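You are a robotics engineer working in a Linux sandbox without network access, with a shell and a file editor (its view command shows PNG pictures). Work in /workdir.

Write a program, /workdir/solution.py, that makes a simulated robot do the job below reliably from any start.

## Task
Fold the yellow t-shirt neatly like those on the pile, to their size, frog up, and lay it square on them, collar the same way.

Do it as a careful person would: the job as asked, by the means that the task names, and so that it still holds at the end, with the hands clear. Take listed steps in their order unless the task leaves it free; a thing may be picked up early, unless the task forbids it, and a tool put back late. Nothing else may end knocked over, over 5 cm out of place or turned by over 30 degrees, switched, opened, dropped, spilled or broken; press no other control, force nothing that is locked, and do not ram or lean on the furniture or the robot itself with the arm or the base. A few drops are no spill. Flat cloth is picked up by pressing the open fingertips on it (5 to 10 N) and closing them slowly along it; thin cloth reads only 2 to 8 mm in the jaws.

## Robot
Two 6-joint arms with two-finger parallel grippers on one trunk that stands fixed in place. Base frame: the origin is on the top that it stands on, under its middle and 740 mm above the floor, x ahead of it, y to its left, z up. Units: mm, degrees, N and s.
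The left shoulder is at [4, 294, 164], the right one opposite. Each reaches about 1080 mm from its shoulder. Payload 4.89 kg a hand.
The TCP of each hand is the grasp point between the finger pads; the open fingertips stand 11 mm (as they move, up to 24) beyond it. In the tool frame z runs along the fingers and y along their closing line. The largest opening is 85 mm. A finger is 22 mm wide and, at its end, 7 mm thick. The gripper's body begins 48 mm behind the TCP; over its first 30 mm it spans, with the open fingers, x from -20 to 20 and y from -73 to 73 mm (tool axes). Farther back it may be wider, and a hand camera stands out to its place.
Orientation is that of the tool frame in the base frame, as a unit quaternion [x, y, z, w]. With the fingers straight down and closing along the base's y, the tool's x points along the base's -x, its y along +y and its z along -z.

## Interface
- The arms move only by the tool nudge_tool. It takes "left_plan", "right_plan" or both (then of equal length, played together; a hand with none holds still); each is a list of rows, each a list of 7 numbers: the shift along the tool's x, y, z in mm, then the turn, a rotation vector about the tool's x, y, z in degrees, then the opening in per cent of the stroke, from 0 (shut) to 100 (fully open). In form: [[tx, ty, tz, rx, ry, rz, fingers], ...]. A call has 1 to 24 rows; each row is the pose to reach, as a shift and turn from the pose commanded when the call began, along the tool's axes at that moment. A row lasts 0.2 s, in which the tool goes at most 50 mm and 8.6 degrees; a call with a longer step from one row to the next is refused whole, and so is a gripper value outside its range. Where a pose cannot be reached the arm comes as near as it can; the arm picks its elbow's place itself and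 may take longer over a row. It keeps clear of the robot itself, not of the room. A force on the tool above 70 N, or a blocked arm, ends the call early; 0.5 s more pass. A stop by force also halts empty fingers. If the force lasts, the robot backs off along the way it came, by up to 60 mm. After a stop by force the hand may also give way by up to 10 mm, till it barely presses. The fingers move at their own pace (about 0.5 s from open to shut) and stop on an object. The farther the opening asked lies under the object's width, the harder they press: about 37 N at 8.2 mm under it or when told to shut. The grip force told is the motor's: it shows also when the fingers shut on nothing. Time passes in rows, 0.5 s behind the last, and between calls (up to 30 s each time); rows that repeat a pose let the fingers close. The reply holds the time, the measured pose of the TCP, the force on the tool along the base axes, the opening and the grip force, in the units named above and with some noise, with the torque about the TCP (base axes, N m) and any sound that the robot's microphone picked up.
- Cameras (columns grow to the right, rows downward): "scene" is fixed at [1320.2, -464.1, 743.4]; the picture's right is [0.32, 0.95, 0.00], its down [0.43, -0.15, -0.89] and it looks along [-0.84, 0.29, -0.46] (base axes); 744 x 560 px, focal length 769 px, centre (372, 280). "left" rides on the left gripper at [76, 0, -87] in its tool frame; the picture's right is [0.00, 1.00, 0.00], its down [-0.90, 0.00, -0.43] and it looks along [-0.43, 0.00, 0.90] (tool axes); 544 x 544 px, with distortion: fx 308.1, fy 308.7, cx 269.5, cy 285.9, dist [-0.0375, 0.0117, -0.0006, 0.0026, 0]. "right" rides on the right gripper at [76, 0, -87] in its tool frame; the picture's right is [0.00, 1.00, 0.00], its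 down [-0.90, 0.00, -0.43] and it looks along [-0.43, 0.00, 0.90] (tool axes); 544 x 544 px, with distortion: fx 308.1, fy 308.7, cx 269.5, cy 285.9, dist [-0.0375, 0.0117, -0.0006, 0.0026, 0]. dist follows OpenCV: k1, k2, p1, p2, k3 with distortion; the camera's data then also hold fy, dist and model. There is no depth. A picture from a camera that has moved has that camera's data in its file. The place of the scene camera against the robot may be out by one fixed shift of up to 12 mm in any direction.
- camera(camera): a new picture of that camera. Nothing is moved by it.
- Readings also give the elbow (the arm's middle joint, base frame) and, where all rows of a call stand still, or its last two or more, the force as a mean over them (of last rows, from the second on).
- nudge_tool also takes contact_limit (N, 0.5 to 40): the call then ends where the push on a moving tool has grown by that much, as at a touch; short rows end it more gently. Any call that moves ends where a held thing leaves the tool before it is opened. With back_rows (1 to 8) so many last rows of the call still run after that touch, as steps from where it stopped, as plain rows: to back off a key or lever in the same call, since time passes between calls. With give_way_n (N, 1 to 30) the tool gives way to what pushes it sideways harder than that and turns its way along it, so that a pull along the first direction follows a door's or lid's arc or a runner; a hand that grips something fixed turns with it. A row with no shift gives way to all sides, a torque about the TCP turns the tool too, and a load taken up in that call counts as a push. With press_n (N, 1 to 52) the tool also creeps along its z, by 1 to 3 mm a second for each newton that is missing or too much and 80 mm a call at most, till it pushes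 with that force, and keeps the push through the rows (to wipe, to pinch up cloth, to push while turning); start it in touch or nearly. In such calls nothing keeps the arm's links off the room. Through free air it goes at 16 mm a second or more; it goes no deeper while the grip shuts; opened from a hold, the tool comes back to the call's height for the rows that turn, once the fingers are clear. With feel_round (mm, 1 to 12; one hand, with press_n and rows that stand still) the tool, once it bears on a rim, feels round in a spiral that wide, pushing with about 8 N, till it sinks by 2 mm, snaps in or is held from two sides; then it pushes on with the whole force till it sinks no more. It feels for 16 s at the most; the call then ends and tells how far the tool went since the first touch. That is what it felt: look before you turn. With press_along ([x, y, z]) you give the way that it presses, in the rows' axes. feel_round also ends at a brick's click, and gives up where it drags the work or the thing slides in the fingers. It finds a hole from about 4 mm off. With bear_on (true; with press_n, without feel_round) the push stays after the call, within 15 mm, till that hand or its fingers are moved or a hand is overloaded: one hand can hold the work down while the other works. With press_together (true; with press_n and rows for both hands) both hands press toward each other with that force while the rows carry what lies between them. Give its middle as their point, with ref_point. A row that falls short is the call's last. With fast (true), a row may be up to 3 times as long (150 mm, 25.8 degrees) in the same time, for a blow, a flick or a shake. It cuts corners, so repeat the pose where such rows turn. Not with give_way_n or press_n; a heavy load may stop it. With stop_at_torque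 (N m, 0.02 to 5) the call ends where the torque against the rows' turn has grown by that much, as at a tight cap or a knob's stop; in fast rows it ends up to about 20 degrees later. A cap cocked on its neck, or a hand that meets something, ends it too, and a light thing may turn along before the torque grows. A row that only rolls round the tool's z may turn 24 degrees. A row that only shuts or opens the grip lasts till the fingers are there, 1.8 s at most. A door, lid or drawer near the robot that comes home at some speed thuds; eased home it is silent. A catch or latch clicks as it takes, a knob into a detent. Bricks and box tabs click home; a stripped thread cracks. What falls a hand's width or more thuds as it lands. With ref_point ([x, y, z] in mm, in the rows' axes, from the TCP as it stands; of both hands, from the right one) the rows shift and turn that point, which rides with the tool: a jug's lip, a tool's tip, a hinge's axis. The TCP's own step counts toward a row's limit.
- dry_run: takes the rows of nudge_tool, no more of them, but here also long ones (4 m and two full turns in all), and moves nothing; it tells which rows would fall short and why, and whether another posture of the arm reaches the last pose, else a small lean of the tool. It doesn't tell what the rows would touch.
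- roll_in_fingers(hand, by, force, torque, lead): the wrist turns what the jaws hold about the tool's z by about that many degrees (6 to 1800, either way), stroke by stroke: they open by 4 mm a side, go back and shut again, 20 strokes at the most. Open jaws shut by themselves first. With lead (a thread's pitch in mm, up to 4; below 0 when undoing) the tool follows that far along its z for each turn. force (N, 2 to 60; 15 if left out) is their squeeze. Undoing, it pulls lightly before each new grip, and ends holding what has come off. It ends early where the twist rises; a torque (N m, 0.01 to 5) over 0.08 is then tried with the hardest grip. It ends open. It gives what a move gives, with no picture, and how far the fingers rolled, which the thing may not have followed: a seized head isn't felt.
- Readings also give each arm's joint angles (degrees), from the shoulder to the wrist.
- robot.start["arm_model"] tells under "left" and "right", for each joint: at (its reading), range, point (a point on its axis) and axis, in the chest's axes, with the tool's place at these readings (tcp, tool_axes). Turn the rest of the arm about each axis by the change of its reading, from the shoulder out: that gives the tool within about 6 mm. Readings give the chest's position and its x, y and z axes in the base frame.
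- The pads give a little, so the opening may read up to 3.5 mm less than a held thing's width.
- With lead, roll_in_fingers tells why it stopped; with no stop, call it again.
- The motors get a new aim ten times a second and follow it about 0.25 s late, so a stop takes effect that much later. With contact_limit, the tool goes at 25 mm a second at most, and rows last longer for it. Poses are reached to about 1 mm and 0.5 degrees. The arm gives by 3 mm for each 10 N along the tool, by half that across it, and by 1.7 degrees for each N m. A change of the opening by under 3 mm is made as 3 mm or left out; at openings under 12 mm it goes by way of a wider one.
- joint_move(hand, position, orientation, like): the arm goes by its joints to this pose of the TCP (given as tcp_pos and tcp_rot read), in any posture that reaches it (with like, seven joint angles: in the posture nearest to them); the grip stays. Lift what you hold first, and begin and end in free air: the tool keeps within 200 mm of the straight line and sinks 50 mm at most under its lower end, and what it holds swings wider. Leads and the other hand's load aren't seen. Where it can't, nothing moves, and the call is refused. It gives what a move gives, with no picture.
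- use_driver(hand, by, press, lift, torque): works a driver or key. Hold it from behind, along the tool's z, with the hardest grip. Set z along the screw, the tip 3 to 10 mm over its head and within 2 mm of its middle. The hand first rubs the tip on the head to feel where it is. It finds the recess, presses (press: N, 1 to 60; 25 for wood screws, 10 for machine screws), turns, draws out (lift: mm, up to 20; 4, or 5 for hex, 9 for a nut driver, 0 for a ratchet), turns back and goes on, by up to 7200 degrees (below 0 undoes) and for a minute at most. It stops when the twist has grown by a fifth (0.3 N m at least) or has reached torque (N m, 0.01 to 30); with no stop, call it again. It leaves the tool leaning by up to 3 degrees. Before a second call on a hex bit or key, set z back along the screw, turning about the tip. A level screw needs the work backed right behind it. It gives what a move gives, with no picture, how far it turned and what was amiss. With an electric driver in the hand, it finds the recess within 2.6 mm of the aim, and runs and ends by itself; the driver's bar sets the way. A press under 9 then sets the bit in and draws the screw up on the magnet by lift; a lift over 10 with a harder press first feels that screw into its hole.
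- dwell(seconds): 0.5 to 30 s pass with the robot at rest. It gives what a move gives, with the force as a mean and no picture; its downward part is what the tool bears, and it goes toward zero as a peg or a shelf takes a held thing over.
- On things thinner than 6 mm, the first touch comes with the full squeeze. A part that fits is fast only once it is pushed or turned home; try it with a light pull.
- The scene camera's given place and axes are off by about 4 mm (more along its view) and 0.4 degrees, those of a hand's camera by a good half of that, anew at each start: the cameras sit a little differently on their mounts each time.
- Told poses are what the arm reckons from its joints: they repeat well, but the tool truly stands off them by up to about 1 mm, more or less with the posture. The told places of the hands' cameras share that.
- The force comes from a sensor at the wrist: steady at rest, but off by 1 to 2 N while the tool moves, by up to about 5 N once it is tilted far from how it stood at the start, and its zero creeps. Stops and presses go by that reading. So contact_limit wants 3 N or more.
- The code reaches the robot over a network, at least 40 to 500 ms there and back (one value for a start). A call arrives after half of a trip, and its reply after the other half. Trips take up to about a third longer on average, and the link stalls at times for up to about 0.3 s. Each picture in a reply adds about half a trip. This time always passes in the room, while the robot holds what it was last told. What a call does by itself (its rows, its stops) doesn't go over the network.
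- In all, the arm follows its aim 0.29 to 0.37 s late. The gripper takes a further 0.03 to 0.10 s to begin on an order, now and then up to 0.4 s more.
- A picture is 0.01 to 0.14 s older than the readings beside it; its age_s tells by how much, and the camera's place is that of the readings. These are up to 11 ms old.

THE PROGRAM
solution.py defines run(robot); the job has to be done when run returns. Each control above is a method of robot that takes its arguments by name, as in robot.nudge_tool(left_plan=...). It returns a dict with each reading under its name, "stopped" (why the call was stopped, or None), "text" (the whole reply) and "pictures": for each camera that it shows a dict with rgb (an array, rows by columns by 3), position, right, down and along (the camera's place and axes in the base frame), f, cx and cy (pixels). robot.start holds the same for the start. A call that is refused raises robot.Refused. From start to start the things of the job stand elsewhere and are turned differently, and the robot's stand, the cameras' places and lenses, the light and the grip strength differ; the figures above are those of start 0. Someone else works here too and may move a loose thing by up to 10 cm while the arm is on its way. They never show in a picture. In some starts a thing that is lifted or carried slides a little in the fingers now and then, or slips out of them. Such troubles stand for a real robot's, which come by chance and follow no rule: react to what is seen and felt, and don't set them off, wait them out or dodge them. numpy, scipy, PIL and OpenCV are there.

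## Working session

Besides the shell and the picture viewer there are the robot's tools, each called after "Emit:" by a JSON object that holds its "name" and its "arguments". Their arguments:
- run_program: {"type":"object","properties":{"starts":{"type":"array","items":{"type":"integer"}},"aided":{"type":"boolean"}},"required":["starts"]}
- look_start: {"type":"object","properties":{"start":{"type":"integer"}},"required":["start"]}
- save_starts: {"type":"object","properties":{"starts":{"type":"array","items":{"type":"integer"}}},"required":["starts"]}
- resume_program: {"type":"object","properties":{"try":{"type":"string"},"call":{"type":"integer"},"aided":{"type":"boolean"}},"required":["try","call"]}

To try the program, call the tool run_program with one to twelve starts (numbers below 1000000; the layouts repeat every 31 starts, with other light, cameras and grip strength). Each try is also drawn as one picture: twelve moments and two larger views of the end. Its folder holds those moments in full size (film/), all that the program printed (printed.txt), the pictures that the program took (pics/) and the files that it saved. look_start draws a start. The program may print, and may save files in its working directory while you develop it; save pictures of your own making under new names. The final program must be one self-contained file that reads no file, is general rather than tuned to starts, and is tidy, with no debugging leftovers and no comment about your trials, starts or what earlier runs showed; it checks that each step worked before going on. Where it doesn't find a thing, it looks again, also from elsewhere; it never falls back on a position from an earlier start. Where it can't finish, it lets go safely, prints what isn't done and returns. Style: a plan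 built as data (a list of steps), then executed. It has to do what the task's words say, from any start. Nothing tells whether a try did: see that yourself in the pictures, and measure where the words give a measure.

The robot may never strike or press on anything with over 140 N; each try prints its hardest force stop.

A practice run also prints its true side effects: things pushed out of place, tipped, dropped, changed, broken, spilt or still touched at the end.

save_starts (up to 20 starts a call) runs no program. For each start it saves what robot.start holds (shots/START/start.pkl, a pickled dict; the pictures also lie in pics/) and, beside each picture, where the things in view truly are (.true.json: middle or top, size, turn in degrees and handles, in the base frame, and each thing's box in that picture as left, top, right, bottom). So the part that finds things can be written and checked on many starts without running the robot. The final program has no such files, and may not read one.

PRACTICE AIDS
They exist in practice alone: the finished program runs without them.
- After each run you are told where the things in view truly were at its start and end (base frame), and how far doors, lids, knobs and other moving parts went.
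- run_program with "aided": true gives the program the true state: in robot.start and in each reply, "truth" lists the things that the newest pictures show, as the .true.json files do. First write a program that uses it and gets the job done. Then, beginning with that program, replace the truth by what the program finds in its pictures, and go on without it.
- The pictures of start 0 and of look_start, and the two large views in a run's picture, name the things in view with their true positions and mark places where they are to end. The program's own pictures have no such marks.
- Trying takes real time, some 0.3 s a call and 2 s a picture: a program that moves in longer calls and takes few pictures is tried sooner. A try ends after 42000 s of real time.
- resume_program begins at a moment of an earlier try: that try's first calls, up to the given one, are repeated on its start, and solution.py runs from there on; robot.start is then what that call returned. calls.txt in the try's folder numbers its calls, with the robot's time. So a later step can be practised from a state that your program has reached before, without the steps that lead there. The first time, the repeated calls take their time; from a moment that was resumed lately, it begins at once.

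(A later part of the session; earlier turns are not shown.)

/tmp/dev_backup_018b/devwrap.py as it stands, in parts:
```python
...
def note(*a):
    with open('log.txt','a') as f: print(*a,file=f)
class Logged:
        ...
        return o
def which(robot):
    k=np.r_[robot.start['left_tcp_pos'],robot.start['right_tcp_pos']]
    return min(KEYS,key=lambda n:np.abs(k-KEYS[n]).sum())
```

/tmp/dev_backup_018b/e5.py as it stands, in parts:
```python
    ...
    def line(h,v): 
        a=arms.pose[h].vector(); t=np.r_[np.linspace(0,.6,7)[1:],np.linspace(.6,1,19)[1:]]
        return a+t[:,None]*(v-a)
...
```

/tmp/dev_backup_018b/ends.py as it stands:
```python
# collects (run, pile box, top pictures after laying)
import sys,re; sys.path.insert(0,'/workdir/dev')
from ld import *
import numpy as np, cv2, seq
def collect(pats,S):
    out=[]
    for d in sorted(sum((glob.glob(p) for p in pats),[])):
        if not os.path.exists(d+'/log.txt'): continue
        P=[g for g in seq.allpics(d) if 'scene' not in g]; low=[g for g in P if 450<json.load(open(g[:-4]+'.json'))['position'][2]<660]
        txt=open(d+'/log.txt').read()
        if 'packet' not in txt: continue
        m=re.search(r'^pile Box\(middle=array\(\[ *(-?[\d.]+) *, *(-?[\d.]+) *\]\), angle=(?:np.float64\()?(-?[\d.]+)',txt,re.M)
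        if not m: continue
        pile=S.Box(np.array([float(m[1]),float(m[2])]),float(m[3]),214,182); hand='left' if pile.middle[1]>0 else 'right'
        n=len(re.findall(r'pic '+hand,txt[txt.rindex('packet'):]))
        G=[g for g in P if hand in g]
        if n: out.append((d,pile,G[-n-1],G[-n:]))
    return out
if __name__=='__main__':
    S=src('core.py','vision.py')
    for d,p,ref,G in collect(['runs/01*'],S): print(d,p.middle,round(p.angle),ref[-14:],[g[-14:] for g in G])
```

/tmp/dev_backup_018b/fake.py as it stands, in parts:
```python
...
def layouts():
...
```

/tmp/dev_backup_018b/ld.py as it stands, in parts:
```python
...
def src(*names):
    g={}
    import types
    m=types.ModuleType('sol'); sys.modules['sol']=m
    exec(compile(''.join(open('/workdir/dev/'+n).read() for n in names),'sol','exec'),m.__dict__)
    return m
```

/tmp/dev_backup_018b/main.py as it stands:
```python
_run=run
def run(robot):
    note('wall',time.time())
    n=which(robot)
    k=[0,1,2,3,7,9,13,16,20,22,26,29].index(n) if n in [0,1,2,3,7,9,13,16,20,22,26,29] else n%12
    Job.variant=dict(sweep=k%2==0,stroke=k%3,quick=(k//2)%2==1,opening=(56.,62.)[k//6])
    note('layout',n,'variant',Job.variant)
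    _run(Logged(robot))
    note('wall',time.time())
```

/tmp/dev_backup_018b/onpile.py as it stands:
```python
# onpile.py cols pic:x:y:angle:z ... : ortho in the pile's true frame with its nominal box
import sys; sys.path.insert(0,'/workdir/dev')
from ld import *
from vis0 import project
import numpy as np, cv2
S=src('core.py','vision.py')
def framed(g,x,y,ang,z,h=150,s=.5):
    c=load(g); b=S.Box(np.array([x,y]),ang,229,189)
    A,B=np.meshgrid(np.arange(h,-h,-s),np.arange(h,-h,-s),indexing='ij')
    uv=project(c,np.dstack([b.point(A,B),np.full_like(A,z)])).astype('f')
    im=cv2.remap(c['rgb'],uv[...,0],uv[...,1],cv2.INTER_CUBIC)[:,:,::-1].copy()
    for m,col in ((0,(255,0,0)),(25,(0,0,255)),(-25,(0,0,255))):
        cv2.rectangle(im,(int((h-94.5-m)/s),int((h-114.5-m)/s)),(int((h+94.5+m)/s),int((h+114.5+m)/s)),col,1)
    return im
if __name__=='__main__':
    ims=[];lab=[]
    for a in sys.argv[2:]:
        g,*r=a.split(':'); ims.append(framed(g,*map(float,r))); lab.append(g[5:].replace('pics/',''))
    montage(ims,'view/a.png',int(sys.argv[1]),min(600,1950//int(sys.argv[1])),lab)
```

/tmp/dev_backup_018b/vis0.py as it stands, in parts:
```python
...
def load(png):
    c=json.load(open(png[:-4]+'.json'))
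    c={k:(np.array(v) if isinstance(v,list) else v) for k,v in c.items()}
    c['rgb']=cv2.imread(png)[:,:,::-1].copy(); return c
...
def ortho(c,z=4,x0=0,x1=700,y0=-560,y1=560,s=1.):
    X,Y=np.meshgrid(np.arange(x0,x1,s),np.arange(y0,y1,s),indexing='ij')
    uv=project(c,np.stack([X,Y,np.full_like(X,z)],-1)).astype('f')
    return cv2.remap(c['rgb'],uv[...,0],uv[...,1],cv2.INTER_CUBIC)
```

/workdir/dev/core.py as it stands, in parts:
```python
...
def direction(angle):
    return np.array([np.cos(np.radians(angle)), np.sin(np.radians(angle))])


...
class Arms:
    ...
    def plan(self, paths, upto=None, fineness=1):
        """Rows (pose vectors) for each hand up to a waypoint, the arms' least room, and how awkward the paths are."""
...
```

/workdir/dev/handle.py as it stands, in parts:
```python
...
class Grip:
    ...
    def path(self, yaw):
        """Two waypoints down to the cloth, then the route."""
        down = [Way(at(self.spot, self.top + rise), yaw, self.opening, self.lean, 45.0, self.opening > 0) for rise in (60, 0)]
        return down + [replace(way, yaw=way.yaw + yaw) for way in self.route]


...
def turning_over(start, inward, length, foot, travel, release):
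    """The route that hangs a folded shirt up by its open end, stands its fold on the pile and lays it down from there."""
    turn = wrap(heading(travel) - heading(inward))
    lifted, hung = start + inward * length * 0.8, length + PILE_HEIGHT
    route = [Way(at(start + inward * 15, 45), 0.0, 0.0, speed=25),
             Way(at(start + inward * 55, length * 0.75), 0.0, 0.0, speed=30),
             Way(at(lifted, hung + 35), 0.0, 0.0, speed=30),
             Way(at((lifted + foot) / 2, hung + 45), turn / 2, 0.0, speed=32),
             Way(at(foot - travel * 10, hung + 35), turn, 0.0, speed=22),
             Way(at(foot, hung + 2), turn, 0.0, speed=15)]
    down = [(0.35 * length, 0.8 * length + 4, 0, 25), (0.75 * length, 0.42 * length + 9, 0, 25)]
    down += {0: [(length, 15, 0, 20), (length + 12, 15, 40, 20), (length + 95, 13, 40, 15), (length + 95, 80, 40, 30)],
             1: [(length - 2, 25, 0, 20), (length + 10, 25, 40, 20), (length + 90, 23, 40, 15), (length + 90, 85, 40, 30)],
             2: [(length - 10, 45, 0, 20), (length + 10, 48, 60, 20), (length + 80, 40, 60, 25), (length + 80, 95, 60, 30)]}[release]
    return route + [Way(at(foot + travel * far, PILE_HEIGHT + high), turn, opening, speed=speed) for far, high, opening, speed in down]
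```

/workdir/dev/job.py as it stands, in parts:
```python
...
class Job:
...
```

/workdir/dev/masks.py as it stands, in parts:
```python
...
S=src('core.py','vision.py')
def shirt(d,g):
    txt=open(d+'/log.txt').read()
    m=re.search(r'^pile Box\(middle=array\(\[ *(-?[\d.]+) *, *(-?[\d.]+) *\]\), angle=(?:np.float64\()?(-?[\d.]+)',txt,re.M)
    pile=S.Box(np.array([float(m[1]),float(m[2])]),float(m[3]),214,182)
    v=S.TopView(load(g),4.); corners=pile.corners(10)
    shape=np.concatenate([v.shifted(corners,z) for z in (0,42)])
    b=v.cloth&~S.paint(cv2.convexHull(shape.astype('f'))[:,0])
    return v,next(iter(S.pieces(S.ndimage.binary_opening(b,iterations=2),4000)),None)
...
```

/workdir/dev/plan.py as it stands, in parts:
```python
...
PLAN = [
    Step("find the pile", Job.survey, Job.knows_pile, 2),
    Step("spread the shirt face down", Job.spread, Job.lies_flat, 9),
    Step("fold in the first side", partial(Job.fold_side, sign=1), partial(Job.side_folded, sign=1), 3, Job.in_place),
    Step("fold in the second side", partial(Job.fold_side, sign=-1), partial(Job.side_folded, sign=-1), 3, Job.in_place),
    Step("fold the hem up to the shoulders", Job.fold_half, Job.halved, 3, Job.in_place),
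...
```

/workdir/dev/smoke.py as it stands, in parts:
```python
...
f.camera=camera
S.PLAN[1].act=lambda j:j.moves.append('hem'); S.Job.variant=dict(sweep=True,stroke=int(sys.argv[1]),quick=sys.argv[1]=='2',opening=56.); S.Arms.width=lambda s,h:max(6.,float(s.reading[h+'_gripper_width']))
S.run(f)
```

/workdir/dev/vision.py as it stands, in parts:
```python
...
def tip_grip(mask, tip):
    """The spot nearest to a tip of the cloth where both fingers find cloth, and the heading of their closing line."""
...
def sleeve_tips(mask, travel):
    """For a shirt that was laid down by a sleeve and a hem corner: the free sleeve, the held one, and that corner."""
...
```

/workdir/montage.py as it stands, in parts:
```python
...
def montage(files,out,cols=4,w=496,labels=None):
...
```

```bash
cd /workdir && python3 - <<'E'
def sub(f,a,b):
    s=open(f).read(); assert s.count(a)==1,(f,a,s.count(a)); open(f,'w').write(s.replace(a,b))
h='dev/handle.py'
sub(h,"(length + 12, 15, 40, 20), (length + 95, 13, 40, 15), (length + 95, 80, 40, 30)","(length + 10, 15, 34, 20), (length + 82, 13, 34, 15), (length + 82, 80, 34, 30)")
sub(h,"(length + 10, 25, 40, 20), (length + 90, 23, 40, 15), (length + 90, 85, 40, 30)","(length + 8, 25, 34, 20), (length + 80, 23, 34, 15), (length + 80, 85, 34, 30)")
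sub(h,"(length + 10, 48, 60, 20), (length + 80, 40, 60, 25), (length + 80, 95, 60, 30)","(length + 8, 47, 50, 20), (length + 70, 42, 50, 25), (length + 70, 95, 50, 30)")
sub('dev/plan.py','Job.lies_flat, 9)','Job.lies_flat, 20)')
open('dev/main.py','w').write('''_run=run
PILES={0:(307,285),3:(342,301),7:(212,213),9:(462,187),20:(268,255),6:(284,313),10:(424,325),1:(163,-189),2:(0,-999),16:(216,-214),22:(323,-313),5:(372,277)}
REL={0:0,3:1,7:2,9:0,20:1,6:2,10:1,5:2,1:0,16:1,22:2,2:0}
_survey=Job.survey
def survey(j):
    _survey(j)
    if j.pile is None: return
    n=min(PILES,key=lambda n:np.linalg.norm(j.pile.middle-PILES[n]))
    if np.linalg.norm(j.pile.middle-PILES[n])>14: n=2
    Job.variant=dict(release=REL[n],heights=(16,13,11,10,10))
    note('layout',n,'variant',Job.variant)
PLAN[0].act=survey
PLAN[1].fit_to_retry=lambda j:j.arms.reading['t']<185
def run(robot):
    note('wall',time.time())
    _run(Logged(robot))
    note('wall',time.time())
''')
s=open('dev/devwrap.py').read(); open('dev/devwrap.py','w').write(s[:s.index('def which')])
s=open('dev/smoke.py').read(); s=s.replace("S.Job.variant=dict(sweep=True,stroke=int(sys.argv[1]),quick=sys.argv[1]=='2',opening=56.)","S.Job.variant=dict(release=int(sys.argv[1]),heights=(16,13))"); open('dev/smoke.py','w').write(s)
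E
python3 dev/smoke.py 0 | cut -c1-200; python3 - <<'E'
import sys; sys.path.insert(0,'/workdir/dev')
from fake import *
print({n:(v[0],v[2]) for n,v in layouts().items()})
E
```

```text
STEP find the pile
PIC left /workdir/runs/008_start27/pics/002_left.png
PIC right /workdir/runs/008_start27/pics/003_right.png
pile Box(middle=array([414.6, 203.9]), angle=166.11252025445376, length=214.0, width=182.0) edge 689.0 Space(side={'left': 550.0, 'right': 620.0}, front=2000.0)
PIC left /workdir/runs/008_start27/pics/006_left.png
PIC right /workdir/runs/008_start27/pics/007_right.png
STEP spread the shirt face down
PIC left /workdir/runs/011_start27/pics/051_left.png
PIC right /workdir/runs/011_start27/pics/052_right.png
flat? Box(middle=array([ 420.8, -109.8]), angle=np.float64(-9.55478577562926), length=np.float64(430.01772305179145), width=np.float64(311.8770384761953)) off 3.6 sleeves -233.95035136268993 208.20594
STEP fold in the first side
take 1 room 10 {'left': (array([254.9,  43.4]), -10), 'right': (array([541.5,  46.9]), -10)}
PIC left /workdir/runs/011_start27/pics/059_left.png
PIC right /workdir/runs/011_start27/pics/060_right.png
profile 1 [ 0.  3. 11. 16. 18. 19. 19. 19. 18. 15. 13. 12. 10.  8.  7.  6.  7.  9.  9.  8.]
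STEP fold in the second side
take 1 room 11 {'right': (array([ 214.8, -209.5]), -10), 'left': (array([ 494.3, -330.5]), -10)}
PIC left /workdir/runs/011_start27/pics/068_left.png
PIC right /workdir/runs/011_start27/pics/069_right.png
profile -1 [-8. -4. -3. -0.  1.  2.  2.  2.  1. -0. -1. -2. -2. -3. -3. -2. -2. -2. -3. -2.]
STEP fold the hem up to the shoulders
hem sides (np.float64(84.99626128480494), np.float64(-83.34861311539095))
take 1 room 11 {'left': (array([233.6, -11.4]), -100), 'right': (array([ 217.9, -140.9]), 80)}
PIC left /workdir/runs/011_start27/pics/078_left.png
PIC right /workdir/runs/011_start27/pics/079_right.png
halved -26.388682236332393 207.43147530657308 [15. 15. 14. 14. 12. 10.  6.  7.  7.  7.  1.  0. -1. -2. -3. -2. -2. -1. -3. -3.]
STEP turn the shirt over onto the pile
packet -26.388682236332393 207.43147530657308 6.489354482714617 154.8201575429055 56.0
take 1 room 17 {'left': (array([585.6, -64. ]), -100), 'right': (array([ 569.6, -195.2]), 80)}
PIC left /workdir/runs/011_start27/pics/090_left.png
slid -7
PIC right /workdir/runs/011_start27/pics/091_right.png
on pile [-18.2   5.3] -6.392355010372739 8.329140620504134
STEP smooth the shoulders
lags {62.0: np.float64(11.82714001865969), -62.0: np.float64(25.63284525141384)}
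rough 0.024 0.029
take 1 room 15 {'right': (array([353.4, 156.3]), 76), 'left': (array([397.4, 273.1]), -104)}
PIC left /workdir/runs/011_start27/pics/090_left.png
slid -7
PIC right /workdir/runs/011_start27/pics/091_right.png
lags {62.0: np.float64(11.82714001865969), -62.0: np.float64(25.63284525141384)}
rough 0.024 0.029
take 1 room 15 {'right': (array([353.4, 156.3]), 76), 'left': (array([397.4, 273.1]), -104)}
PIC left /workdir/runs/011_start27/pics/090_left.png
slid -7
PIC right /workdir/runs/011_start27/pics/091_right.png
PIC left /workdir/runs/011_start27/pics/090_left.png
slid -7
PIC right /workdir/runs/011_start27/pics/091_right.png
on pile [-18.2   5.3] -6.392355010372739 8.329140620504134
rough 0.024 0.029
The shirt lies folded on the pile.
{0: ((307, 285, 214), 643), 1: ((163, -189, 1), 700), 2: (None, 700), 3: ((342.0, 301.0, 160.0), 643), 4: ((309.0, 293.0, 162.0), 643), 5: ((372.0, 277.0, 175.0), 600), 6: ((284, 313, 202), 643), 7: ((212.0, 213.0, 155.0), 545), 8: ((374.0, 317.0, 198.0), 643), 9: ((462.0, 187.0, 180.0), 643), 10: ((424.0, 325.0, 199.0), 643), 11: ((403.0, 326.0, 196.0), 643), 12: ((313.0, -224.0, 24.0), 700), 13: ((428.0, 215.0, 212.0), 643), 14: ((403.0, 187.0, 174.0), 643), 15: ((285.0, -206.0, 27.0), 700), 16: ((216.0, -214.0, -23.0), 700), 17: (None, 700), 18: ((415.0, 320.0, 193.0), 643), 19: ((380.0, 233.0, 160.0), 643), 20: ((268.0, 255.0, 196.0), 545), 21: ((286, -324, -31), 700), 22: ((323, -313, -31), 700), 23: ((294.0, 189.0, 184.0), 643), 24: ((254, -268, 8), 700), 25: ((398.0, 250.0, 175.0), 643), 26: ((330.0, 169.0, 203.0), 545), 27: ((417.0, 209.0, 167.0), 700), 28: ((435.0, 227.0, 163.0), 700), 29: ((281.0, -239.0, -3.0), 700), 30: (None, 700)}
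```

```bash
cd /workdir && cat > /tmp/s.py <<'E'
import sys; sys.path.insert(0,'/workdir/dev')
from masks import *
ims=[];lab=[]
for a in '63:53 63:97 64:27 64:39 64:59 64:88 71:28 71:62 78:91 84:29 84:104 88:27 88:39 88:58 91:85 62:27 65:29 69:29 69:62 69:72 82:30'.split():
    d,n=a.split(':'); d='runs/018_start'+d; g=glob.glob(f'{d}/pics/{int(n):03d}_*.png')[0]; v,mask=shirt(d,g)
    c=load(g); y0=-460 if c['position'][1]<0 else -300
    im=ortho(c,x0=170,x1=690,y0=y0+60,y1=y0+700,s=2)[:,:,::-1].copy()
    P=lambda q:(int((q[1]-y0-60)/2),int((q[0]-170)/2))
    tips=S.sleeve_tips(mask,np.array([1.,0]))
    for t,col in zip(tips,((255,0,0),(255,0,0),(0,0,255))): cv2.circle(im,P(t),4,col,-1)
    for t in tips[:2]:
        s,cl=S.tip_grip(mask,t); h=19.5*S.direction(cl); cv2.line(im,P(s-h),P(s+h),(255,0,0),1)
    ims.append(im); lab.append(a+' frog %d'%((v.frog&mask).sum()*4))
montage(ims,'view/a.png',7,280,lab)
E
python3 /tmp/s.py
```

```text
(no output)
```

View /workdir/view/a.png

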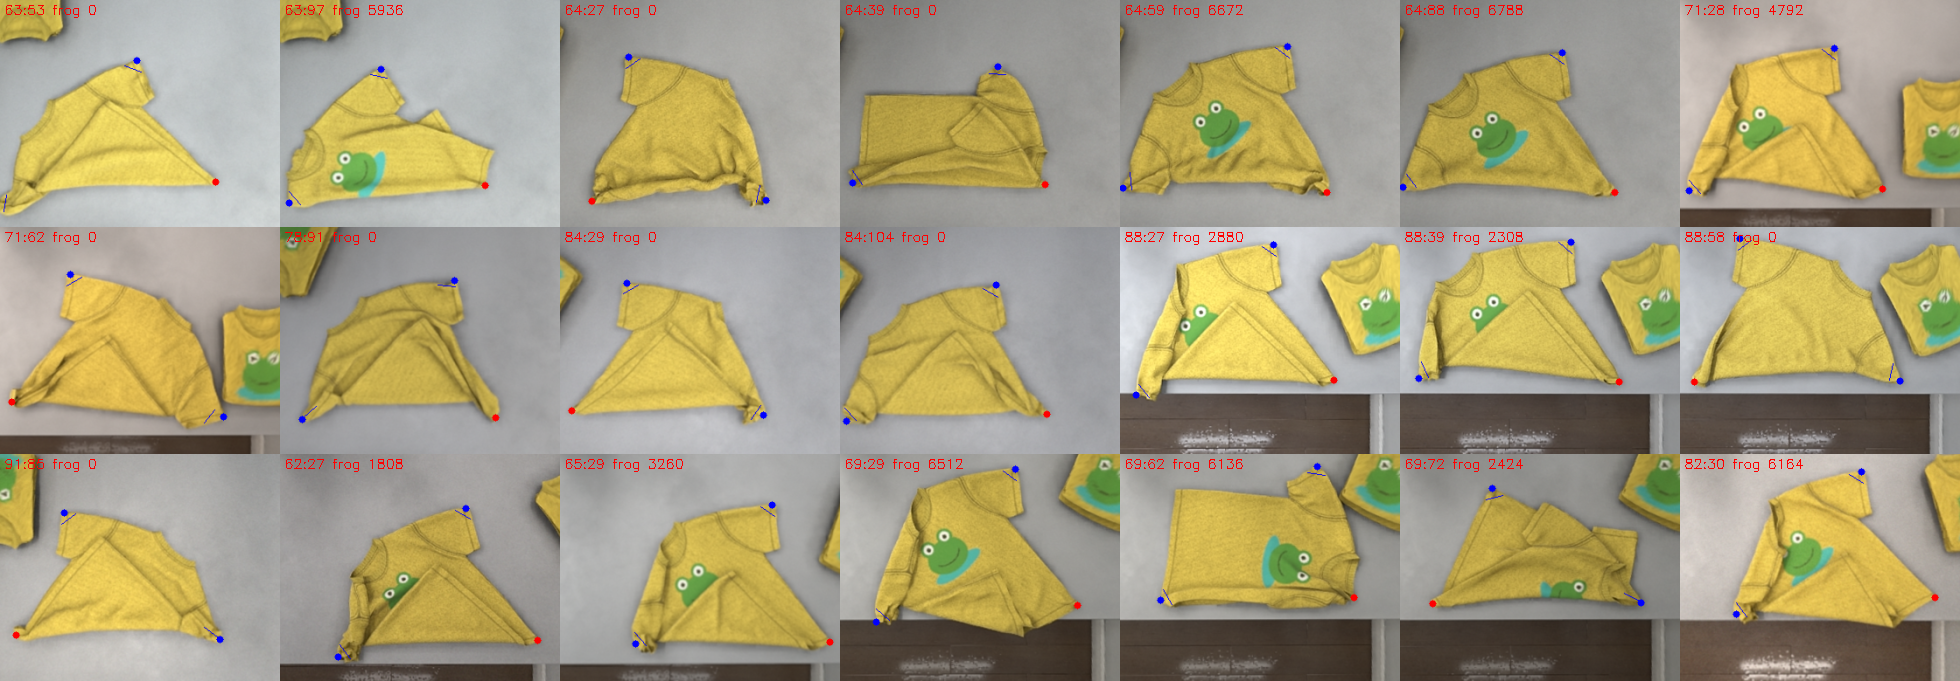

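```bash
cd /workdir && ./mk.sh core.py vision.py handle.py job.py plan.py devwrap.py main.py && python3 -c "import solution" && rm -rf /tmp/dev_backup_019 && cp -r dev /tmp/dev_backup_019
```

```text
(no output)
```

Emit:
{"name": "run_program", "arguments": {"starts": [93,96,100,102,113,99,103,98,94,95,109,115], "aided": true}}

```text
start 93: the program ran to its end; ended at 219 s after 68 calls; force stops 0; side effects: none; picture: runs/019_start93/film.png
truly, at the start (base frame, mm): yellow t-shirt middle [414.0, -74.0, 26.0], its own corners (two of the hem, then the upper outer ends) [[395.0, -73.0, 1.0], [445.0, -117.0, 1.0], [477.0, -145.0, 5.0], [329.0, -24.0, 1.0]], the middle of its top edge [450.0, -183.0, 1.0], 24% lying open; empty portion cup middle [534.0, -584.0, 15.0], turned 90.0 degrees; empty portion cup middle [450.0, -616.0, 15.0], turned 90.0 degrees; empty portion cup middle [590.0, -610.0, 15.0], turned 90.0 degrees; sprinkle dish middle [320.0, -620.0, 23.0], turned 90.0 degrees; empty baking case middle [488.0, -706.0, 15.0], turned 90.0 degrees; empty baking case middle [580.0, -720.0, 15.0], turned 90.0 degrees; empty baking case middle [396.0, -732.0, 15.0], turned 90.0 degrees
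truly, at the end (base frame, mm): yellow t-shirt middle [308.0, 293.0, 57.0], its own corners (two of the hem, then the upper outer ends) [[242.0, 214.0, 50.0], [211.0, 288.0, 54.0], [327.0, 313.0, 54.0], [311.0, 298.0, 54.0]], the middle of its top edge [213.0, 244.0, 65.0], 24% lying open; folded yellow t-shirt middle [299.0, 287.0, 31.0], turned 125.0 degrees; folded yellow t-shirt middle [297.0, 298.0, 10.0], turned 122.0 degrees
The shirt lies folded on the pile.

start 96: the program ran to its end; ended at 179 s after 65 calls; force stops 0; side effects: none; picture: runs/019_start96/film.png
truly, at the start (base frame, mm): yellow t-shirt middle [345.0, -120.0, 26.0], its own corners (two of the hem, then the upper outer ends) [[327.0, -114.0, 1.0], [363.0, -170.0, 1.0], [387.0, -206.0, 5.0], [276.0, -49.0, 1.0]], the middle of its top edge [350.0, -235.0, 1.0], 24% lying open; empty portion cup middle [534.0, -584.0, 15.0], turned 90.0 degrees; empty portion cup middle [450.0, -616.0, 15.0], turned 90.0 degrees; empty portion cup middle [590.0, -610.0, 15.0], turned 90.0 degrees; folded yellow t-shirt middle [342.0, 301.0, 31.0], turned 70.0 degrees; sprinkle dish middle [320.0, -620.0, 23.0], turned 90.0 degrees; folded yellow t-shirt middle [347.0, 306.0, 10.0], turned 68.0 degrees
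truly, at the end (base frame, mm): yellow t-shirt middle [314.0, 300.0, 56.0], its own corners (two of the hem, then the upper outer ends) [[245.0, 303.0, 50.0], [251.0, 359.0, 51.0], [266.0, 273.0, 66.0], [316.0, 349.0, 51.0]], the middle of its top edge [239.0, 331.0, 52.0], 25% lying open; folded yellow t-shirt middle [342.0, 301.0, 31.0], turned 70.0 degrees; folded yellow t-shirt middle [347.0, 306.0, 10.0], turned 68.0 degrees
Not done: smooth the shoulders.

start 100: the program ran to its end; ended at 228 s after 76 calls; force stops 0; side effects: none; picture: runs/019_start100/film.png
truly, at the start (base frame, mm): yellow t-shirt middle [281.0, -149.0, 26.0], its own corners (two of the hem, then the upper outer ends) [[265.0, -139.0, 1.0], [287.0, -202.0, 1.0], [302.0, -241.0, 5.0], [230.0, -64.0, 1.0]], the middle of its top edge [260.0, -262.0, 1.0], 24% lying open; empty portion cup middle [434.0, -584.0, 15.0], turned 90.0 degrees; empty portion cup middle [490.0, -610.0, 15.0], turned 90.0 degrees; empty portion cup middle [350.0, -616.0, 15.0], turned 90.0 degrees; empty baking case middle [480.0, -720.0, 15.0], turned 90.0 degrees; empty baking case middle [388.0, -706.0, 15.0], turned 90.0 degrees
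truly, at the end (base frame, mm): yellow t-shirt middle [319.0, -86.0, 8.0], its own corners (two of the hem, then the upper outer ends) [[121.0, -97.0, 18.0], [100.0, -57.0, 19.0], [385.0, -108.0, 15.0], [396.0, -51.0, 31.0]], the middle of its top edge [514.0, -72.0, 2.0], 51% lying open; folded yellow t-shirt middle [212.0, 213.0, 31.0], turned 65.0 degrees; folded yellow t-shirt middle [218.0, 215.0, 10.0], turned 63.0 degrees
Not done: fold the hem up to the shoulders; turn the shirt over onto the pile; smooth the shoulders.

start 102: the simulator could not run this start; take another

start 113: the simulator could not run this start; take another

start 99: the program ran to its end; ended at 330 s after 99 calls; force stops 0; side effects: none; picture: runs/019_start99/film.png
truly, at the start (base frame, mm): yellow t-shirt middle [366.0, -32.0, 26.0], its own corners (two of the hem, then the upper outer ends) [[348.0, -29.0, 1.0], [391.0, -80.0, 1.0], [418.0, -112.0, 5.0], [289.0, 29.0, 1.0]], the middle of its top edge [386.0, -146.0, 1.0], 24% lying open; empty portion cup middle [590.0, -610.0, 15.0], turned 90.0 degrees; empty portion cup middle [534.0, -584.0, 15.0], turned 90.0 degrees; empty portion cup middle [450.0, -616.0, 15.0], turned 90.0 degrees; empty baking case middle [580.0, -720.0, 15.0], turned 90.0 degrees; empty baking case middle [488.0, -706.0, 15.0], turned 90.0 degrees; folded yellow t-shirt middle [280.0, 315.0, 31.0], turned 112.0 degrees
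truly, at the end (base frame, mm): yellow t-shirt middle [281.0, 320.0, 56.0], its own corners (two of the hem, then the upper outer ends) [[198.0, 250.0, 56.0], [180.0, 285.0, 56.0], [247.0, 400.0, 51.0], [248.0, 341.0, 50.0]], the middle of its top edge [186.0, 308.0, 61.0], 25% lying open; folded yellow t-shirt middle [280.0, 315.0, 31.0], turned 112.0 degrees; folded yellow t-shirt middle [277.0, 323.0, 10.0], turned 110.0 degrees
The shirt lies folded on the pile.

start 103: the simulator could not run this start; take another

start 98: the program ran to its end; ended at 240 s after 72 calls; force stops 0; side effects: none; picture: runs/019_start98/film.png
truly, at the start (base frame, mm): yellow t-shirt middle [263.0, -110.0, 26.0], its own corners (two of the hem, then the upper outer ends) [[245.0, -107.0, 1.0], [291.0, -156.0, 1.0], [320.0, -186.0, 5.0], [182.0, -53.0, 1.0]], the middle of its top edge [290.0, -222.0, 1.0], 24% lying open; empty portion cup middle [540.0, -610.0, 15.0], turned 90.0 degrees; empty portion cup middle [484.0, -584.0, 15.0], turned 90.0 degrees; empty portion cup middle [400.0, -616.0, 15.0], turned 90.0 degrees; empty baking case middle [530.0, -720.0, 15.0], turned 90.0 degrees; empty baking case middle [438.0, -706.0, 15.0], turned 90.0 degrees
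truly, at the end (base frame, mm): yellow t-shirt middle [338.0, 283.0, 57.0], its own corners (two of the hem, then the upper outer ends) [[251.0, 274.0, 40.0], [256.0, 317.0, 49.0], [363.0, 258.0, 65.0], [323.0, 321.0, 55.0]], the middle of its top edge [238.0, 314.0, 26.0], 24% lying open; folded yellow t-shirt middle [372.0, 277.0, 31.0], turned 85.0 degrees; folded yellow t-shirt middle [374.0, 290.0, 10.0], turned 82.0 degrees
Not done: smooth the shoulders.

start 94: the program ran to its end; ended at 211 s after 73 calls; force stops 0; side effects: none; picture: runs/019_start94/film.png
truly, at the start (base frame, mm): yellow t-shirt middle [229.0, 79.0, 26.0], its own corners (two of the hem, then the upper outer ends) [[245.0, 68.0, 1.0], [228.0, 133.0, 1.0], [217.0, 174.0, 5.0], [272.0, -10.0, 1.0]], the middle of its top edge [261.0, 190.0, 1.0], 24% lying open; lid middle [590.0, 645.0, 66.0], turned -90.0 degrees; take-home box middle [590.0, 645.0, 34.0], turned -90.0 degrees; sprinkle dish middle [280.0, 620.0, 23.0], turned -90.0 degrees
truly, at the end (base frame, mm): yellow t-shirt middle [431.0, 13.0, 8.0], its own corners (two of the hem, then the upper outer ends) [[656.0, 160.0, 2.0], [616.0, -83.0, 2.0], [332.0, -161.0, 4.0], [358.0, 151.0, 1.0]], the middle of its top edge [247.0, -12.0, 2.0], 80% lying open; folded yellow t-shirt middle [143.0, -191.0, 31.0], turned -83.0 degrees
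Not done: spread the shirt face down; fold in the first side; fold in the second side; fold the hem up to the shoulders; turn the shirt over onto the pile; smooth the shoulders.

start 95: the simulator could not run this start; take another

start 109: the program ran to its end; ended at 241 s after 79 calls; force stops 0; side effects: none; picture: runs/019_start109/film.png
truly, at the start (base frame, mm): yellow t-shirt middle [223.0, 47.0, 26.0], its own corners (two of the hem, then the upper outer ends) [[239.0, 37.0, 1.0], [216.0, 100.0, 1.0], [201.0, 139.0, 5.0], [275.0, -37.0, 1.0]], the middle of its top edge [244.0, 160.0, 1.0], 24% lying open; lid middle [590.0, 645.0, 66.0], turned -90.0 degrees; sprinkle dish middle [280.0, 620.0, 23.0], turned -90.0 degrees; take-home box middle [590.0, 645.0, 34.0], turned -90.0 degrees; side plate middle [370.0, 760.0, 10.0], turned -90.0 degrees; empty portion cup middle [150.0, 616.0, 15.0], turned -90.0 degrees
truly, at the end (base frame, mm): yellow t-shirt middle [202.0, -223.0, 57.0], its own corners (two of the hem, then the upper outer ends) [[295.0, -233.0, 54.0], [276.0, -244.0, 59.0], [216.0, -187.0, 63.0], [202.0, -200.0, 49.0]], the middle of its top edge [301.0, -246.0, 53.0], 24% lying open; folded yellow t-shirt middle [206.0, -221.0, 31.0], turned -115.0 degrees; folded yellow t-shirt middle [216.0, -220.0, 10.0], turned -119.0 degrees
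The shirt lies folded on the pile.

start 115: the program ran to its end; ended at 284 s after 112 calls; force stops 0; side effects: none; picture: runs/019_start115/film.png
truly, at the start (base frame, mm): yellow t-shirt middle [245.0, 144.0, 26.0], its own corners (two of the hem, then the upper outer ends) [[264.0, 139.0, 1.0], [223.0, 192.0, 1.0], [197.0, 226.0, 5.0], [320.0, 79.0, 1.0]], the middle of its top edge [231.0, 258.0, 1.0], 24% lying open; lid middle [590.0, 645.0, 66.0], turned -90.0 degrees; take-home box middle [590.0, 645.0, 34.0], turned -90.0 degrees; sprinkle dish middle [280.0, 620.0, 23.0], turned -90.0 degrees; side plate middle [370.0, 760.0, 10.0], turned -90.0 degrees; teaspoon middle [566.0, 793.0, 7.0], turned -4.0 degrees
truly, at the end (base frame, mm): yellow t-shirt middle [324.0, -307.0, 55.0], its own corners (two of the hem, then the upper outer ends) [[409.0, -350.0, 53.0], [403.0, -381.0, 51.0], [347.0, -279.0, 63.0], [298.0, -202.0, 45.0]], the middle of its top edge [428.0, -342.0, 49.0], 27% lying open; folded yellow t-shirt middle [327.0, -313.0, 31.0], turned -122.0 degrees; folded yellow t-shirt middle [319.0, -315.0, 10.0], turned -125.0 degrees
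The shirt lies folded on the pile.
```

```bash
cd /workdir; ls runs | grep 019; for d in runs/019*; do echo "== $d"; grep -E "^(layout|MOVE|setback|flat|profile|halved|packet|on pile|lags|rough|slid|wall)|REFUSED" $d/log.txt | sed 's/np.float64//g; s/Box(middle=array//' | sed -E 's/([0-9]\.[0-9]{3})[0-9]+/\1/g' | cut -c1-150 | awk '/^MOVE/{printf "%s ",$2;next}{print}'; done 2>&1 | head -330
```

```text
019_start100
019_start102
019_start103
019_start109
019_start113
019_start115
019_start93
019_start94
019_start95
019_start96
019_start98
019_start99
== runs/019_start100
wall 1798474949.818
layout 7 variant {'release': 2, 'heights': (16, 13, 11, 10, 10)}
one ends hem flat? ([325.5, -75.6]), angle=(0.192), length=(436.490), width=(293.109)) off 7.2 sleeves -212.665 193.420
shoulders hem flat? ([320.8, -79.1]), angle=(0.333), length=(432.452), width=(302.142)) off 5.8 sleeves -205.232 202.830
profile 1 [-9. -9. -9. -9. -7. -5. -5. -5. -6. -6. -6. -6. -8. -8. -8. -8. -7. -5. -7. -9.]
profile -1 [63. 69. 61. 45. 35. 21.  9.  7.  6.  6.  4.  4.  4.  2.  2.  2.  3.  3.  1.  3.]
profile -1 [ 1.  1.  1.  7. 11. 13. 13. 14. 14. 12. 12.  8.  6.  6.  4.  4.  5.  3.  1.  1.]
setback the arms cannot reach a carry
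halved -221.084 211.542 [ -9.  -9. -11. -11.  -9.  -9.  -9.  -9. -10. -10. -12. -12. -12. -14. -14. -14. -13. -13. -13. -15.   1.   1.   1.   7.  11. 
setback the arms cannot reach a carry
halved -221.758 209.565 [ -9.  -9. -11. -11.  -9.  -9.  -9.  -9. -10. -10. -12. -12. -12. -12. -12. -14. -13. -13. -13. -15.   1.   1.   1.   7.  11. 
setback the arms cannot reach a carry
halved -221.096 211.553 [-11. -11. -11. -11.  -9.  -9.  -9.  -9. -10. -10. -12. -12. -12. -12. -14. -14. -13. -13. -13. -15.   1.   1.   1.   7.  11. 
wall 1798480851.354
== runs/019_start102
wall 1798474950.077
layout 9 variant {'release': 0, 'heights': (16, 13, 11, 10, 10)}
one ends == runs/019_start103
wall 1798474908.721
layout 10 variant {'release': 1, 'heights': (16, 13, 11, 10, 10)}
one ends == runs/019_start109
wall 1798474952.354
layout 16 variant {'release': 1, 'heights': (16, 13, 11, 10, 10)}
one ends sleeves hem flat? ([443.5,  21.7]), angle=(-178.476), length=(423.431), width=(303.496)) off 2.4 sleeves -183.374 195.289
profile 1 [-10.  -8.  -7.  -6.  -4.  -4.  -3.  -2.  -2.  -1.  -1.  -1.  -2.  -3.  -2.  -2.  -2.  -1.  -1.]
profile -1 [ -6.  -5.  -5.  -4.  -4.  -4.  -7.  -6.  -5.  -5.  -5.  -6.  -8.  -9. -10. -12. -11. -11. -12.]
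halved -21.960 204.491 [ -7.  -9. -10.  -9.  -9.  -8.  -8.  -9.  -9.  -2.  -2.  -4.  -5.  -6.  -6.  -7.  -7.  -7.]
packet -21.960 204.491 -1.271 150.451 56.0
slid -14
on pile [-21.7  -3.5] 14.448 19.973
lags {62.0: (39.979), -62.0: (9.039)}
rough 0.041 0.030
slid 7
lags {62.0: (13.845), -62.0: (-1.921)}
rough 0.036 0.027
slid 9
lags {62.0: (4.016), -62.0: (-3.914)}
rough 0.032 0.028
slid -0
on pile [-0.1 -2. ] 3.063 11.048
rough 0.031 0.029
wall 1798481998.369
== runs/019_start113
wall 1798474904.515
layout 20 variant {'release': 1, 'heights': (16, 13, 11, 10, 10)}
one ends == runs/019_start115
wall 1798474908.587
layout 22 variant {'release': 2, 'heights': (16, 13, 11, 10, 10)}
one ends turn shoulders hem flat? ([428.7,  70.8]), angle=(179.946), length=(436.168), width=(315.841)) off 5.7 sleeves -171.100 232.953
profile 1 [ 6.  8.  8.  8.  8. 10. 10. 10.  8.  8.  8.  8.  8.  6.  4.  4.  4.  6.  6.  4.]
profile -1 [-14. -12. -12. -10.  -8.  -6.  -6.  -4.  -4.  -4.  -4.   4.   8.   8.  10.  10.   8.   4.  -2.  -2.]
halved -13.240 214.682 [ 2.  2.  2.  2.  2.  2.  2.  2.  2.  0.  8. 10. 12. 12. 10.  6.  0.  0.]
packet -13.240 214.682 -2.118 152.922 56.0
setback a pinch missed some of the layers
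halved -9.319 208.776 [-0. -0. -0. -0. -0.  2.  2.  2.  2.  0. 10. 12. 14. 14. 14. 10.  2.  4.]
packet -9.319 208.776 -5.092 133.845 65.0
slid -9
on pile [-21.3   2.4] 0.0 13.744
lags {62.0: (21.254), -62.0: (21.254)}
rough 0.024 0.041
slid -5
lags {62.0: (24.883), -62.0: (-9.568)}
rough 0.029 0.032
slid -3
lags {62.0: (22.196), -62.0: (-11.614)}
rough 0.027 0.030
slid 1
lags {62.0: (9.768), -62.0: (-16.403)}
rough 0.027 0.028
slid 0
lags {62.0: (9.389), -62.0: (-16.749)}
rough 0.028 0.030
slid 1
slid 1
on pile [ 6.8 11.6] 11.608 15.260
rough 0.029 0.033
wall 1798483138.965
== runs/019_start93
wall 1798474907.615
layout 0 variant {'release': 0, 'heights': (16, 13, 11, 10, 10)}
one ends sleeves hem flat? ([414.3, -10.9]), angle=(-1.132), length=(434.800), width=(311.518)) off 3.1 sleeves -193.517 202.286
profile 1 [-8. -8. -7. -5. -4. -4. -4. -3. -3. -2. -2. -2. -1. -1. -2. -2. -2. -1. -1. -2.]
profile -1 [-6. -6. -5. -1.  1.  0. -0. -0. -1. -1.  0.  0. -0. -1. -1. -2. -0. -0. -1. -3.]
halved -25.551 206.825 [-4. -4. -5. -7. -8. -8. -8. -7. -7. -8. -2. -2. -0. -1. -1. -2. -2. -1. -1. -3.]
packet -25.551 206.825 -2.893 156.877 56.0
slid -2
on pile [-1.5 -5.3] -2.429 -0.110
lags {62.0: (-1.003), -62.0: (4.252)}
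rough 0.045 0.033
slid -2
on pile [-1.7 -5.2] -2.552 -0.110
rough 0.046 0.033
wall 1798481896.349
== runs/019_start94
wall 1798474952.502
layout 1 variant {'release': 0, 'heights': (16, 13, 11, 10, 10)}
one ends turn shoulders ends sleeves hem flat? ([448.7,  15.5]), angle=(180.389), length=(408.745), width=(297.768)) off 13.6 sleeves -195.169 207.161
hem flat? ([438.2,   4.9]), angle=(183.757), length=(424.662), width=(283.570)) off 8.5 sleeves -186.060 182.489
wall 1798481661.670
== runs/019_start95
wall 1798474951.320
layout 2 variant {'release': 0, 'heights': (16, 13, 11, 10, 10)}
one ends == runs/019_start96
wall 1798474950.905
layout 3 variant {'release': 1, 'heights': (16, 13, 11, 10, 10)}
one ends hem flat? ([408.6, -23.8]), angle=(1.548), length=(424.545), width=(313.174)) off 8.0 sleeves -225.033 236.689
profile 1 [2. 4. 5. 7. 6. 8. 7. 7. 8. 8. 7. 7. 8. 8. 7. 8. 8. 9. 9. 8.]
profile -1 [-8. -6. -5. -4. -4. -3. -1. -0.  0.  1. -1. -0. -2. -1. -1. -2. -1. -1. -0. -0.]
halved -18.783 212.754 [ 1. -1. -2. -1.  0.  0.  3.  5.  5.  7.  6.  5.  5.  1. -0. -1. -1. -3.]
packet -18.783 212.754 -0.074 148.537 56.0
slid -2
on pile [ 0.7 14.2] -0.074 4.818
lags {62.0: (-0.777), -62.0: (-0.617)}
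rough 0.035 0.184
slid -2
lags {62.0: (-70.757), -62.0: (-63.987)}
rough 0.043 0.060
slid -2
on pile [67.6 17.7] -2.711 29.283
wall 1798480888.128
== runs/019_start98
wall 1798474908.400
layout 5 variant {'release': 2, 'heights': (16, 13, 11, 10, 10)}
one ends sleeves hem flat? ([366.9, -86. ]), angle=(-5.089), length=(423.921), width=(304.098)) off 2.9 sleeves -204.468 184.759
profile 1 [-22. -17. -12. -10.  -9.  -8.  -8.  -8.  -8.  -8.  -9.  -9.  -9.  -9.  -9.  -9.  -9.  -8.  -9. -10.]
profile -1 [-9. -8. -6. -4. -4. -2.  0.  1.  2.  2.  1. -1. -3. -3. -2. -1.  0.  1.  0.  0.]
halved -31.181 209.443 [ -9. -11. -11. -10. -11. -10.  -9.  -9.  -9.  -8.   1.  -0.  -2.  -2.  -3.  -1.  -0.   0.  -0.  -0.]
packet -31.181 209.443 -4.450 155.624 66.0
slid -1
on pile [  3.5 -18. ] -1.354 0.420
lags {62.0: (-4.987), -62.0: (-2.056)}
rough 0.082 0.094
slid -1
slid -1
wall 1798482245.080
== runs/019_start99
wall 1798474908.648
layout 6 variant {'release': 2, 'heights': (16, 13, 11, 10, 10)}
one ends #15 REFUSED the controller broke the call off; the robot may have moved 596.776
setback stopped in row 10 (left hand): the held thing left the tool; the commanded pose is now the measured one
one ends hem shoulders hem flat? ([400.5,  -0.6]), angle=(3.434), length=(431.269), width=(309.774)) off 3.4 sleeves -216.880 177.609
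profile 1 [-10.  -7.  -6.  -4.  -3.  -2.  -1.  -0.   1.   1.   2.   3.   2.   3.   2.   2.   3.   2.   3.   2.]
profile -1 [ 7.  9.  4. -1. -1.  0.  2.  3.  2.  3.  2.  2.  1.  0.  1.  1.  2.  2.  2.  3.]
halved -30.702 203.395 [-3. -4. -4. -4. -3. -1. -3. -2. -2. -4.  2.  2.  3.  4.  5.  4.  6.  7.  5. -1.]
packet -30.702 203.395 -3.623 159.097 56.0
slid -0
on pile [-10.3 -15.9] -9.323 2.173
lags {62.0: (1.407), -62.0: (21.495)}
rough 0.059 0.100
slid -2
lags {62.0: (-15.911), -62.0: (4.044)}
rough 0.033 0.034
slid -2
on pile [  6.9 -15.3] -9.209 10.874
rough 0.033 0.034
wall 1798483889.393
```

```bash
cd /workdir && for s in 102 103 113 95 99; do echo "== $s"; ls runs/019_start$s; sed -n '/MOVE ends/,$p' runs/019_start$s/log.txt | cut -c1-200 | head -22; cat runs/019_start$s/printed.txt 2>/dev/null | tail -5; done
```

```text
== 102
log.txt
pics
printed.txt
solution.py
MOVE ends
place [ 420. -130.] -5.0
take 1 room 13 {'right': (array([ 367. , -412.8]), -86), 'left': (array([473.9, -58. ]), 90)}
#14 t=34.3 (+6.2) real=54 rows=15  
      left tip [473.2 -58.5   7.3] yaw 90 lean [0.  0.2] F [-0.1, -0.1, 0.0] w 31.7 gf 0.1
      right tip [ 367.  -413.6    7.7] yaw -86 lean [-0. -0.] F [-0.3, -0.5, 2.0] w 32.0 gf 0.3
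== 103
log.txt
pics
printed.txt
solution.py
MOVE ends
place [430.  -0.] 0.0
take 1 room 10 {'right': (array([ 422.2, -277.5]), -52), 'left': (array([356.3,  74.8]), 15)}
#14 t=38.5 (+6.6) real=54 rows=13  
      left tip [356.8  74.4   7.5] yaw 15 lean [-0.1  0.2] F [0.1, 0.1, 0.3] w 31.5 gf 0.2
      right tip [ 422.7 -278.4    6.9] yaw -52 lean [0.1 0.1] F [-0.4, 0.4, 0.6] w 32.0 gf 0.1
== 113
log.txt
pics
printed.txt
solution.py
MOVE ends
place [340. -40.] 0.0
take 1 room 8 {'right': (array([ 406.6, -338. ]), 88), 'left': (array([451.6,  -4.6]), 66)}
#14 t=31.1 (+6.5) real=59 rows=14  
      left tip [451.1  -5.2   7.8] yaw 66 lean [-0.1  0.1] F [-0.4, -0.6, 0.5] w 31.9 gf 0.0
      right tip [ 407.1 -338.     6.7] yaw 88 lean [ 0.1 -0.1] F [-0.1, -0.1, 1.2] w 31.9 gf 0.1
== 95
log.txt
pics
printed.txt
solution.py
MOVE ends
place [430.   0.] 0.0
take 1 room 7 {'right': (array([355.5, -92.1]), 86), 'left': (array([400.9, 272. ]), 86)}
#14 t=29.7 (+6.2) real=56 rows=14  
      left tip [401.5 272.6   7.5] yaw 86 lean [ 0.2 -0.3] F [0.0, 0.8, 1.6] w 32.3 gf 0.6
      right tip [354.6 -92.1   6.9] yaw 86 lean [ 0.2 -0. ] F [0.4, 0.4, 0.7] w 31.7 gf 0.1
== 99
calls.txt
film
film.png
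log.txt
pics
printed.txt
solution.py
MOVE ends
place [430.  -0.] 0.0
take 1 room 11 {'right': (array([ 421.7, -272.8]), 78), 'left': (array([516.2,  54. ]), 76)}
#14 t=39.2 (+7.4) real=54 rows=13  
      left tip [514.9  53.1   6.8] yaw 76 lean [-0.  -0.2] F [0.2, 0.0, 1.0] w 31.6 gf 0.0
      right tip [ 421.4 -272.2    7.9] yaw 78 lean [-0.  -0.2] F [0.0, -0.2, 1.9] w 31.6 gf 0.4
#15 REFUSED the controller broke the call off; the robot may have moved 596.7765917778015
#16 dwell
#17 t=51.5 (+12.3) real=234 rows=15  
      left tip [219.1 170.4 361.4] yaw 92 lean [-0.4 18.1] F [-0.3, 0.3, -1.0] w 4.8 gf 4.4
      right tip [ 218.9 -169.8  360.1] yaw 94 lean [-0.1  0.2] F [0.1, 0.0, 0.0] w 4.8 gf 6.3
#18 t=54.6 (+3.1) real=144 rows=10 {'contact_limit': 3.5} stopped in row 10 (left hand): the held thing left the tool; the commanded pose is now the measured one
      left tip [221.8 214.2 363.5] yaw 92 lean [-0.4 18.2] F [0.4, 0.1, -1.3] w 0.0 gf 29.6
      right tip [ 218.9 -215.   359.8] yaw 94 lean [-0.   0.2] F [0.5, -0.3, -0.7] w 4.3 gf 5.5
setback stopped in row 10 (left hand): the held thing left the tool; the commanded pose is now the measured one
#19 t=58.3 (+3.7) real=172 rows=11  
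      left tip [221.8 214.8 151.6] yaw 92 lean [-0.1  9.2] F [0.3, 0.1, -0.4] w 50.0 gf 0.0
      right tip [ 218.7 -214.8  149.9] yaw 94 lean [-0.1  0.2] F [0.3, -0.8, 0.6] w 50.4 gf 0.1
#20 t=62.1 (+3.8) real=55 rows=13  
      left tip [352.5 315.6 398.3] yaw 0 lean [12.1 -0.2] F [1.3, -1.0, -0.4] w 85.3 gf 0.1
      right tip [ 491.3 -150.7  543.9] yaw -0 lean [11.8 -0.2] F [-0.3, 0.2, 0.4] w 85.3 gf 0.0
#21 pic left {"centre": [215.0, -216.0, 37.0], "corners": [[146.0, -283.0, 16.0], [220.0, -359.0, 2.0], [291.0, -154.0, 2.0], [208.0, -128.0, 39.0]], "top_z": 124.0, "own_corners": [[171.0, -198.0, 4.
The shirt lies folded on the pile.
```

```bash
cd /workdir && cat > /tmp/o.py <<'E'
import sys; sys.path.insert(0,'/workdir/dev')
from ends import *
import onpile
S=src('core.py','vision.py')
ims=[];lab=[]
for d,p,ref,G in collect(sys.argv[2:],S):
    txt=open(d+'/log.txt').read(); hand='left' if p.middle[1]>0 else 'right'
    Z=re.findall(r'pic '+hand+r' ?(.*)',txt[txt.rindex('packet'):]); last=None
    for g,z in zip(G,Z):
        m=re.search(r'"top_z": ([\d.]+)',z); t=m[1] if m else ''
        c=re.search(r'"corners": (\[\[.*?\]\])',z); size=''
        if c:
            c=np.array(json.loads(c[1]))[:,:2]; size='%.0fx%.0f'%(np.linalg.norm(c[0]-c[1]),np.linalg.norm(c[1]-c[2]))
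        if z and z==last: continue
        last=z
        ims.append(onpile.framed(g,*p.middle,p.angle,58.)); lab.append(d.split('start')[1]+'/'+g.split('/')[-1][:3]+' z'+t+' '+size)
montage(ims,'view/a.png',int(sys.argv[1]),min(600,1960//int(sys.argv[1])),lab)
E
cp /tmp/o.py dev/laid.py; python3 dev/laid.py 5 'runs/019*'
```

```text
(no output)
```

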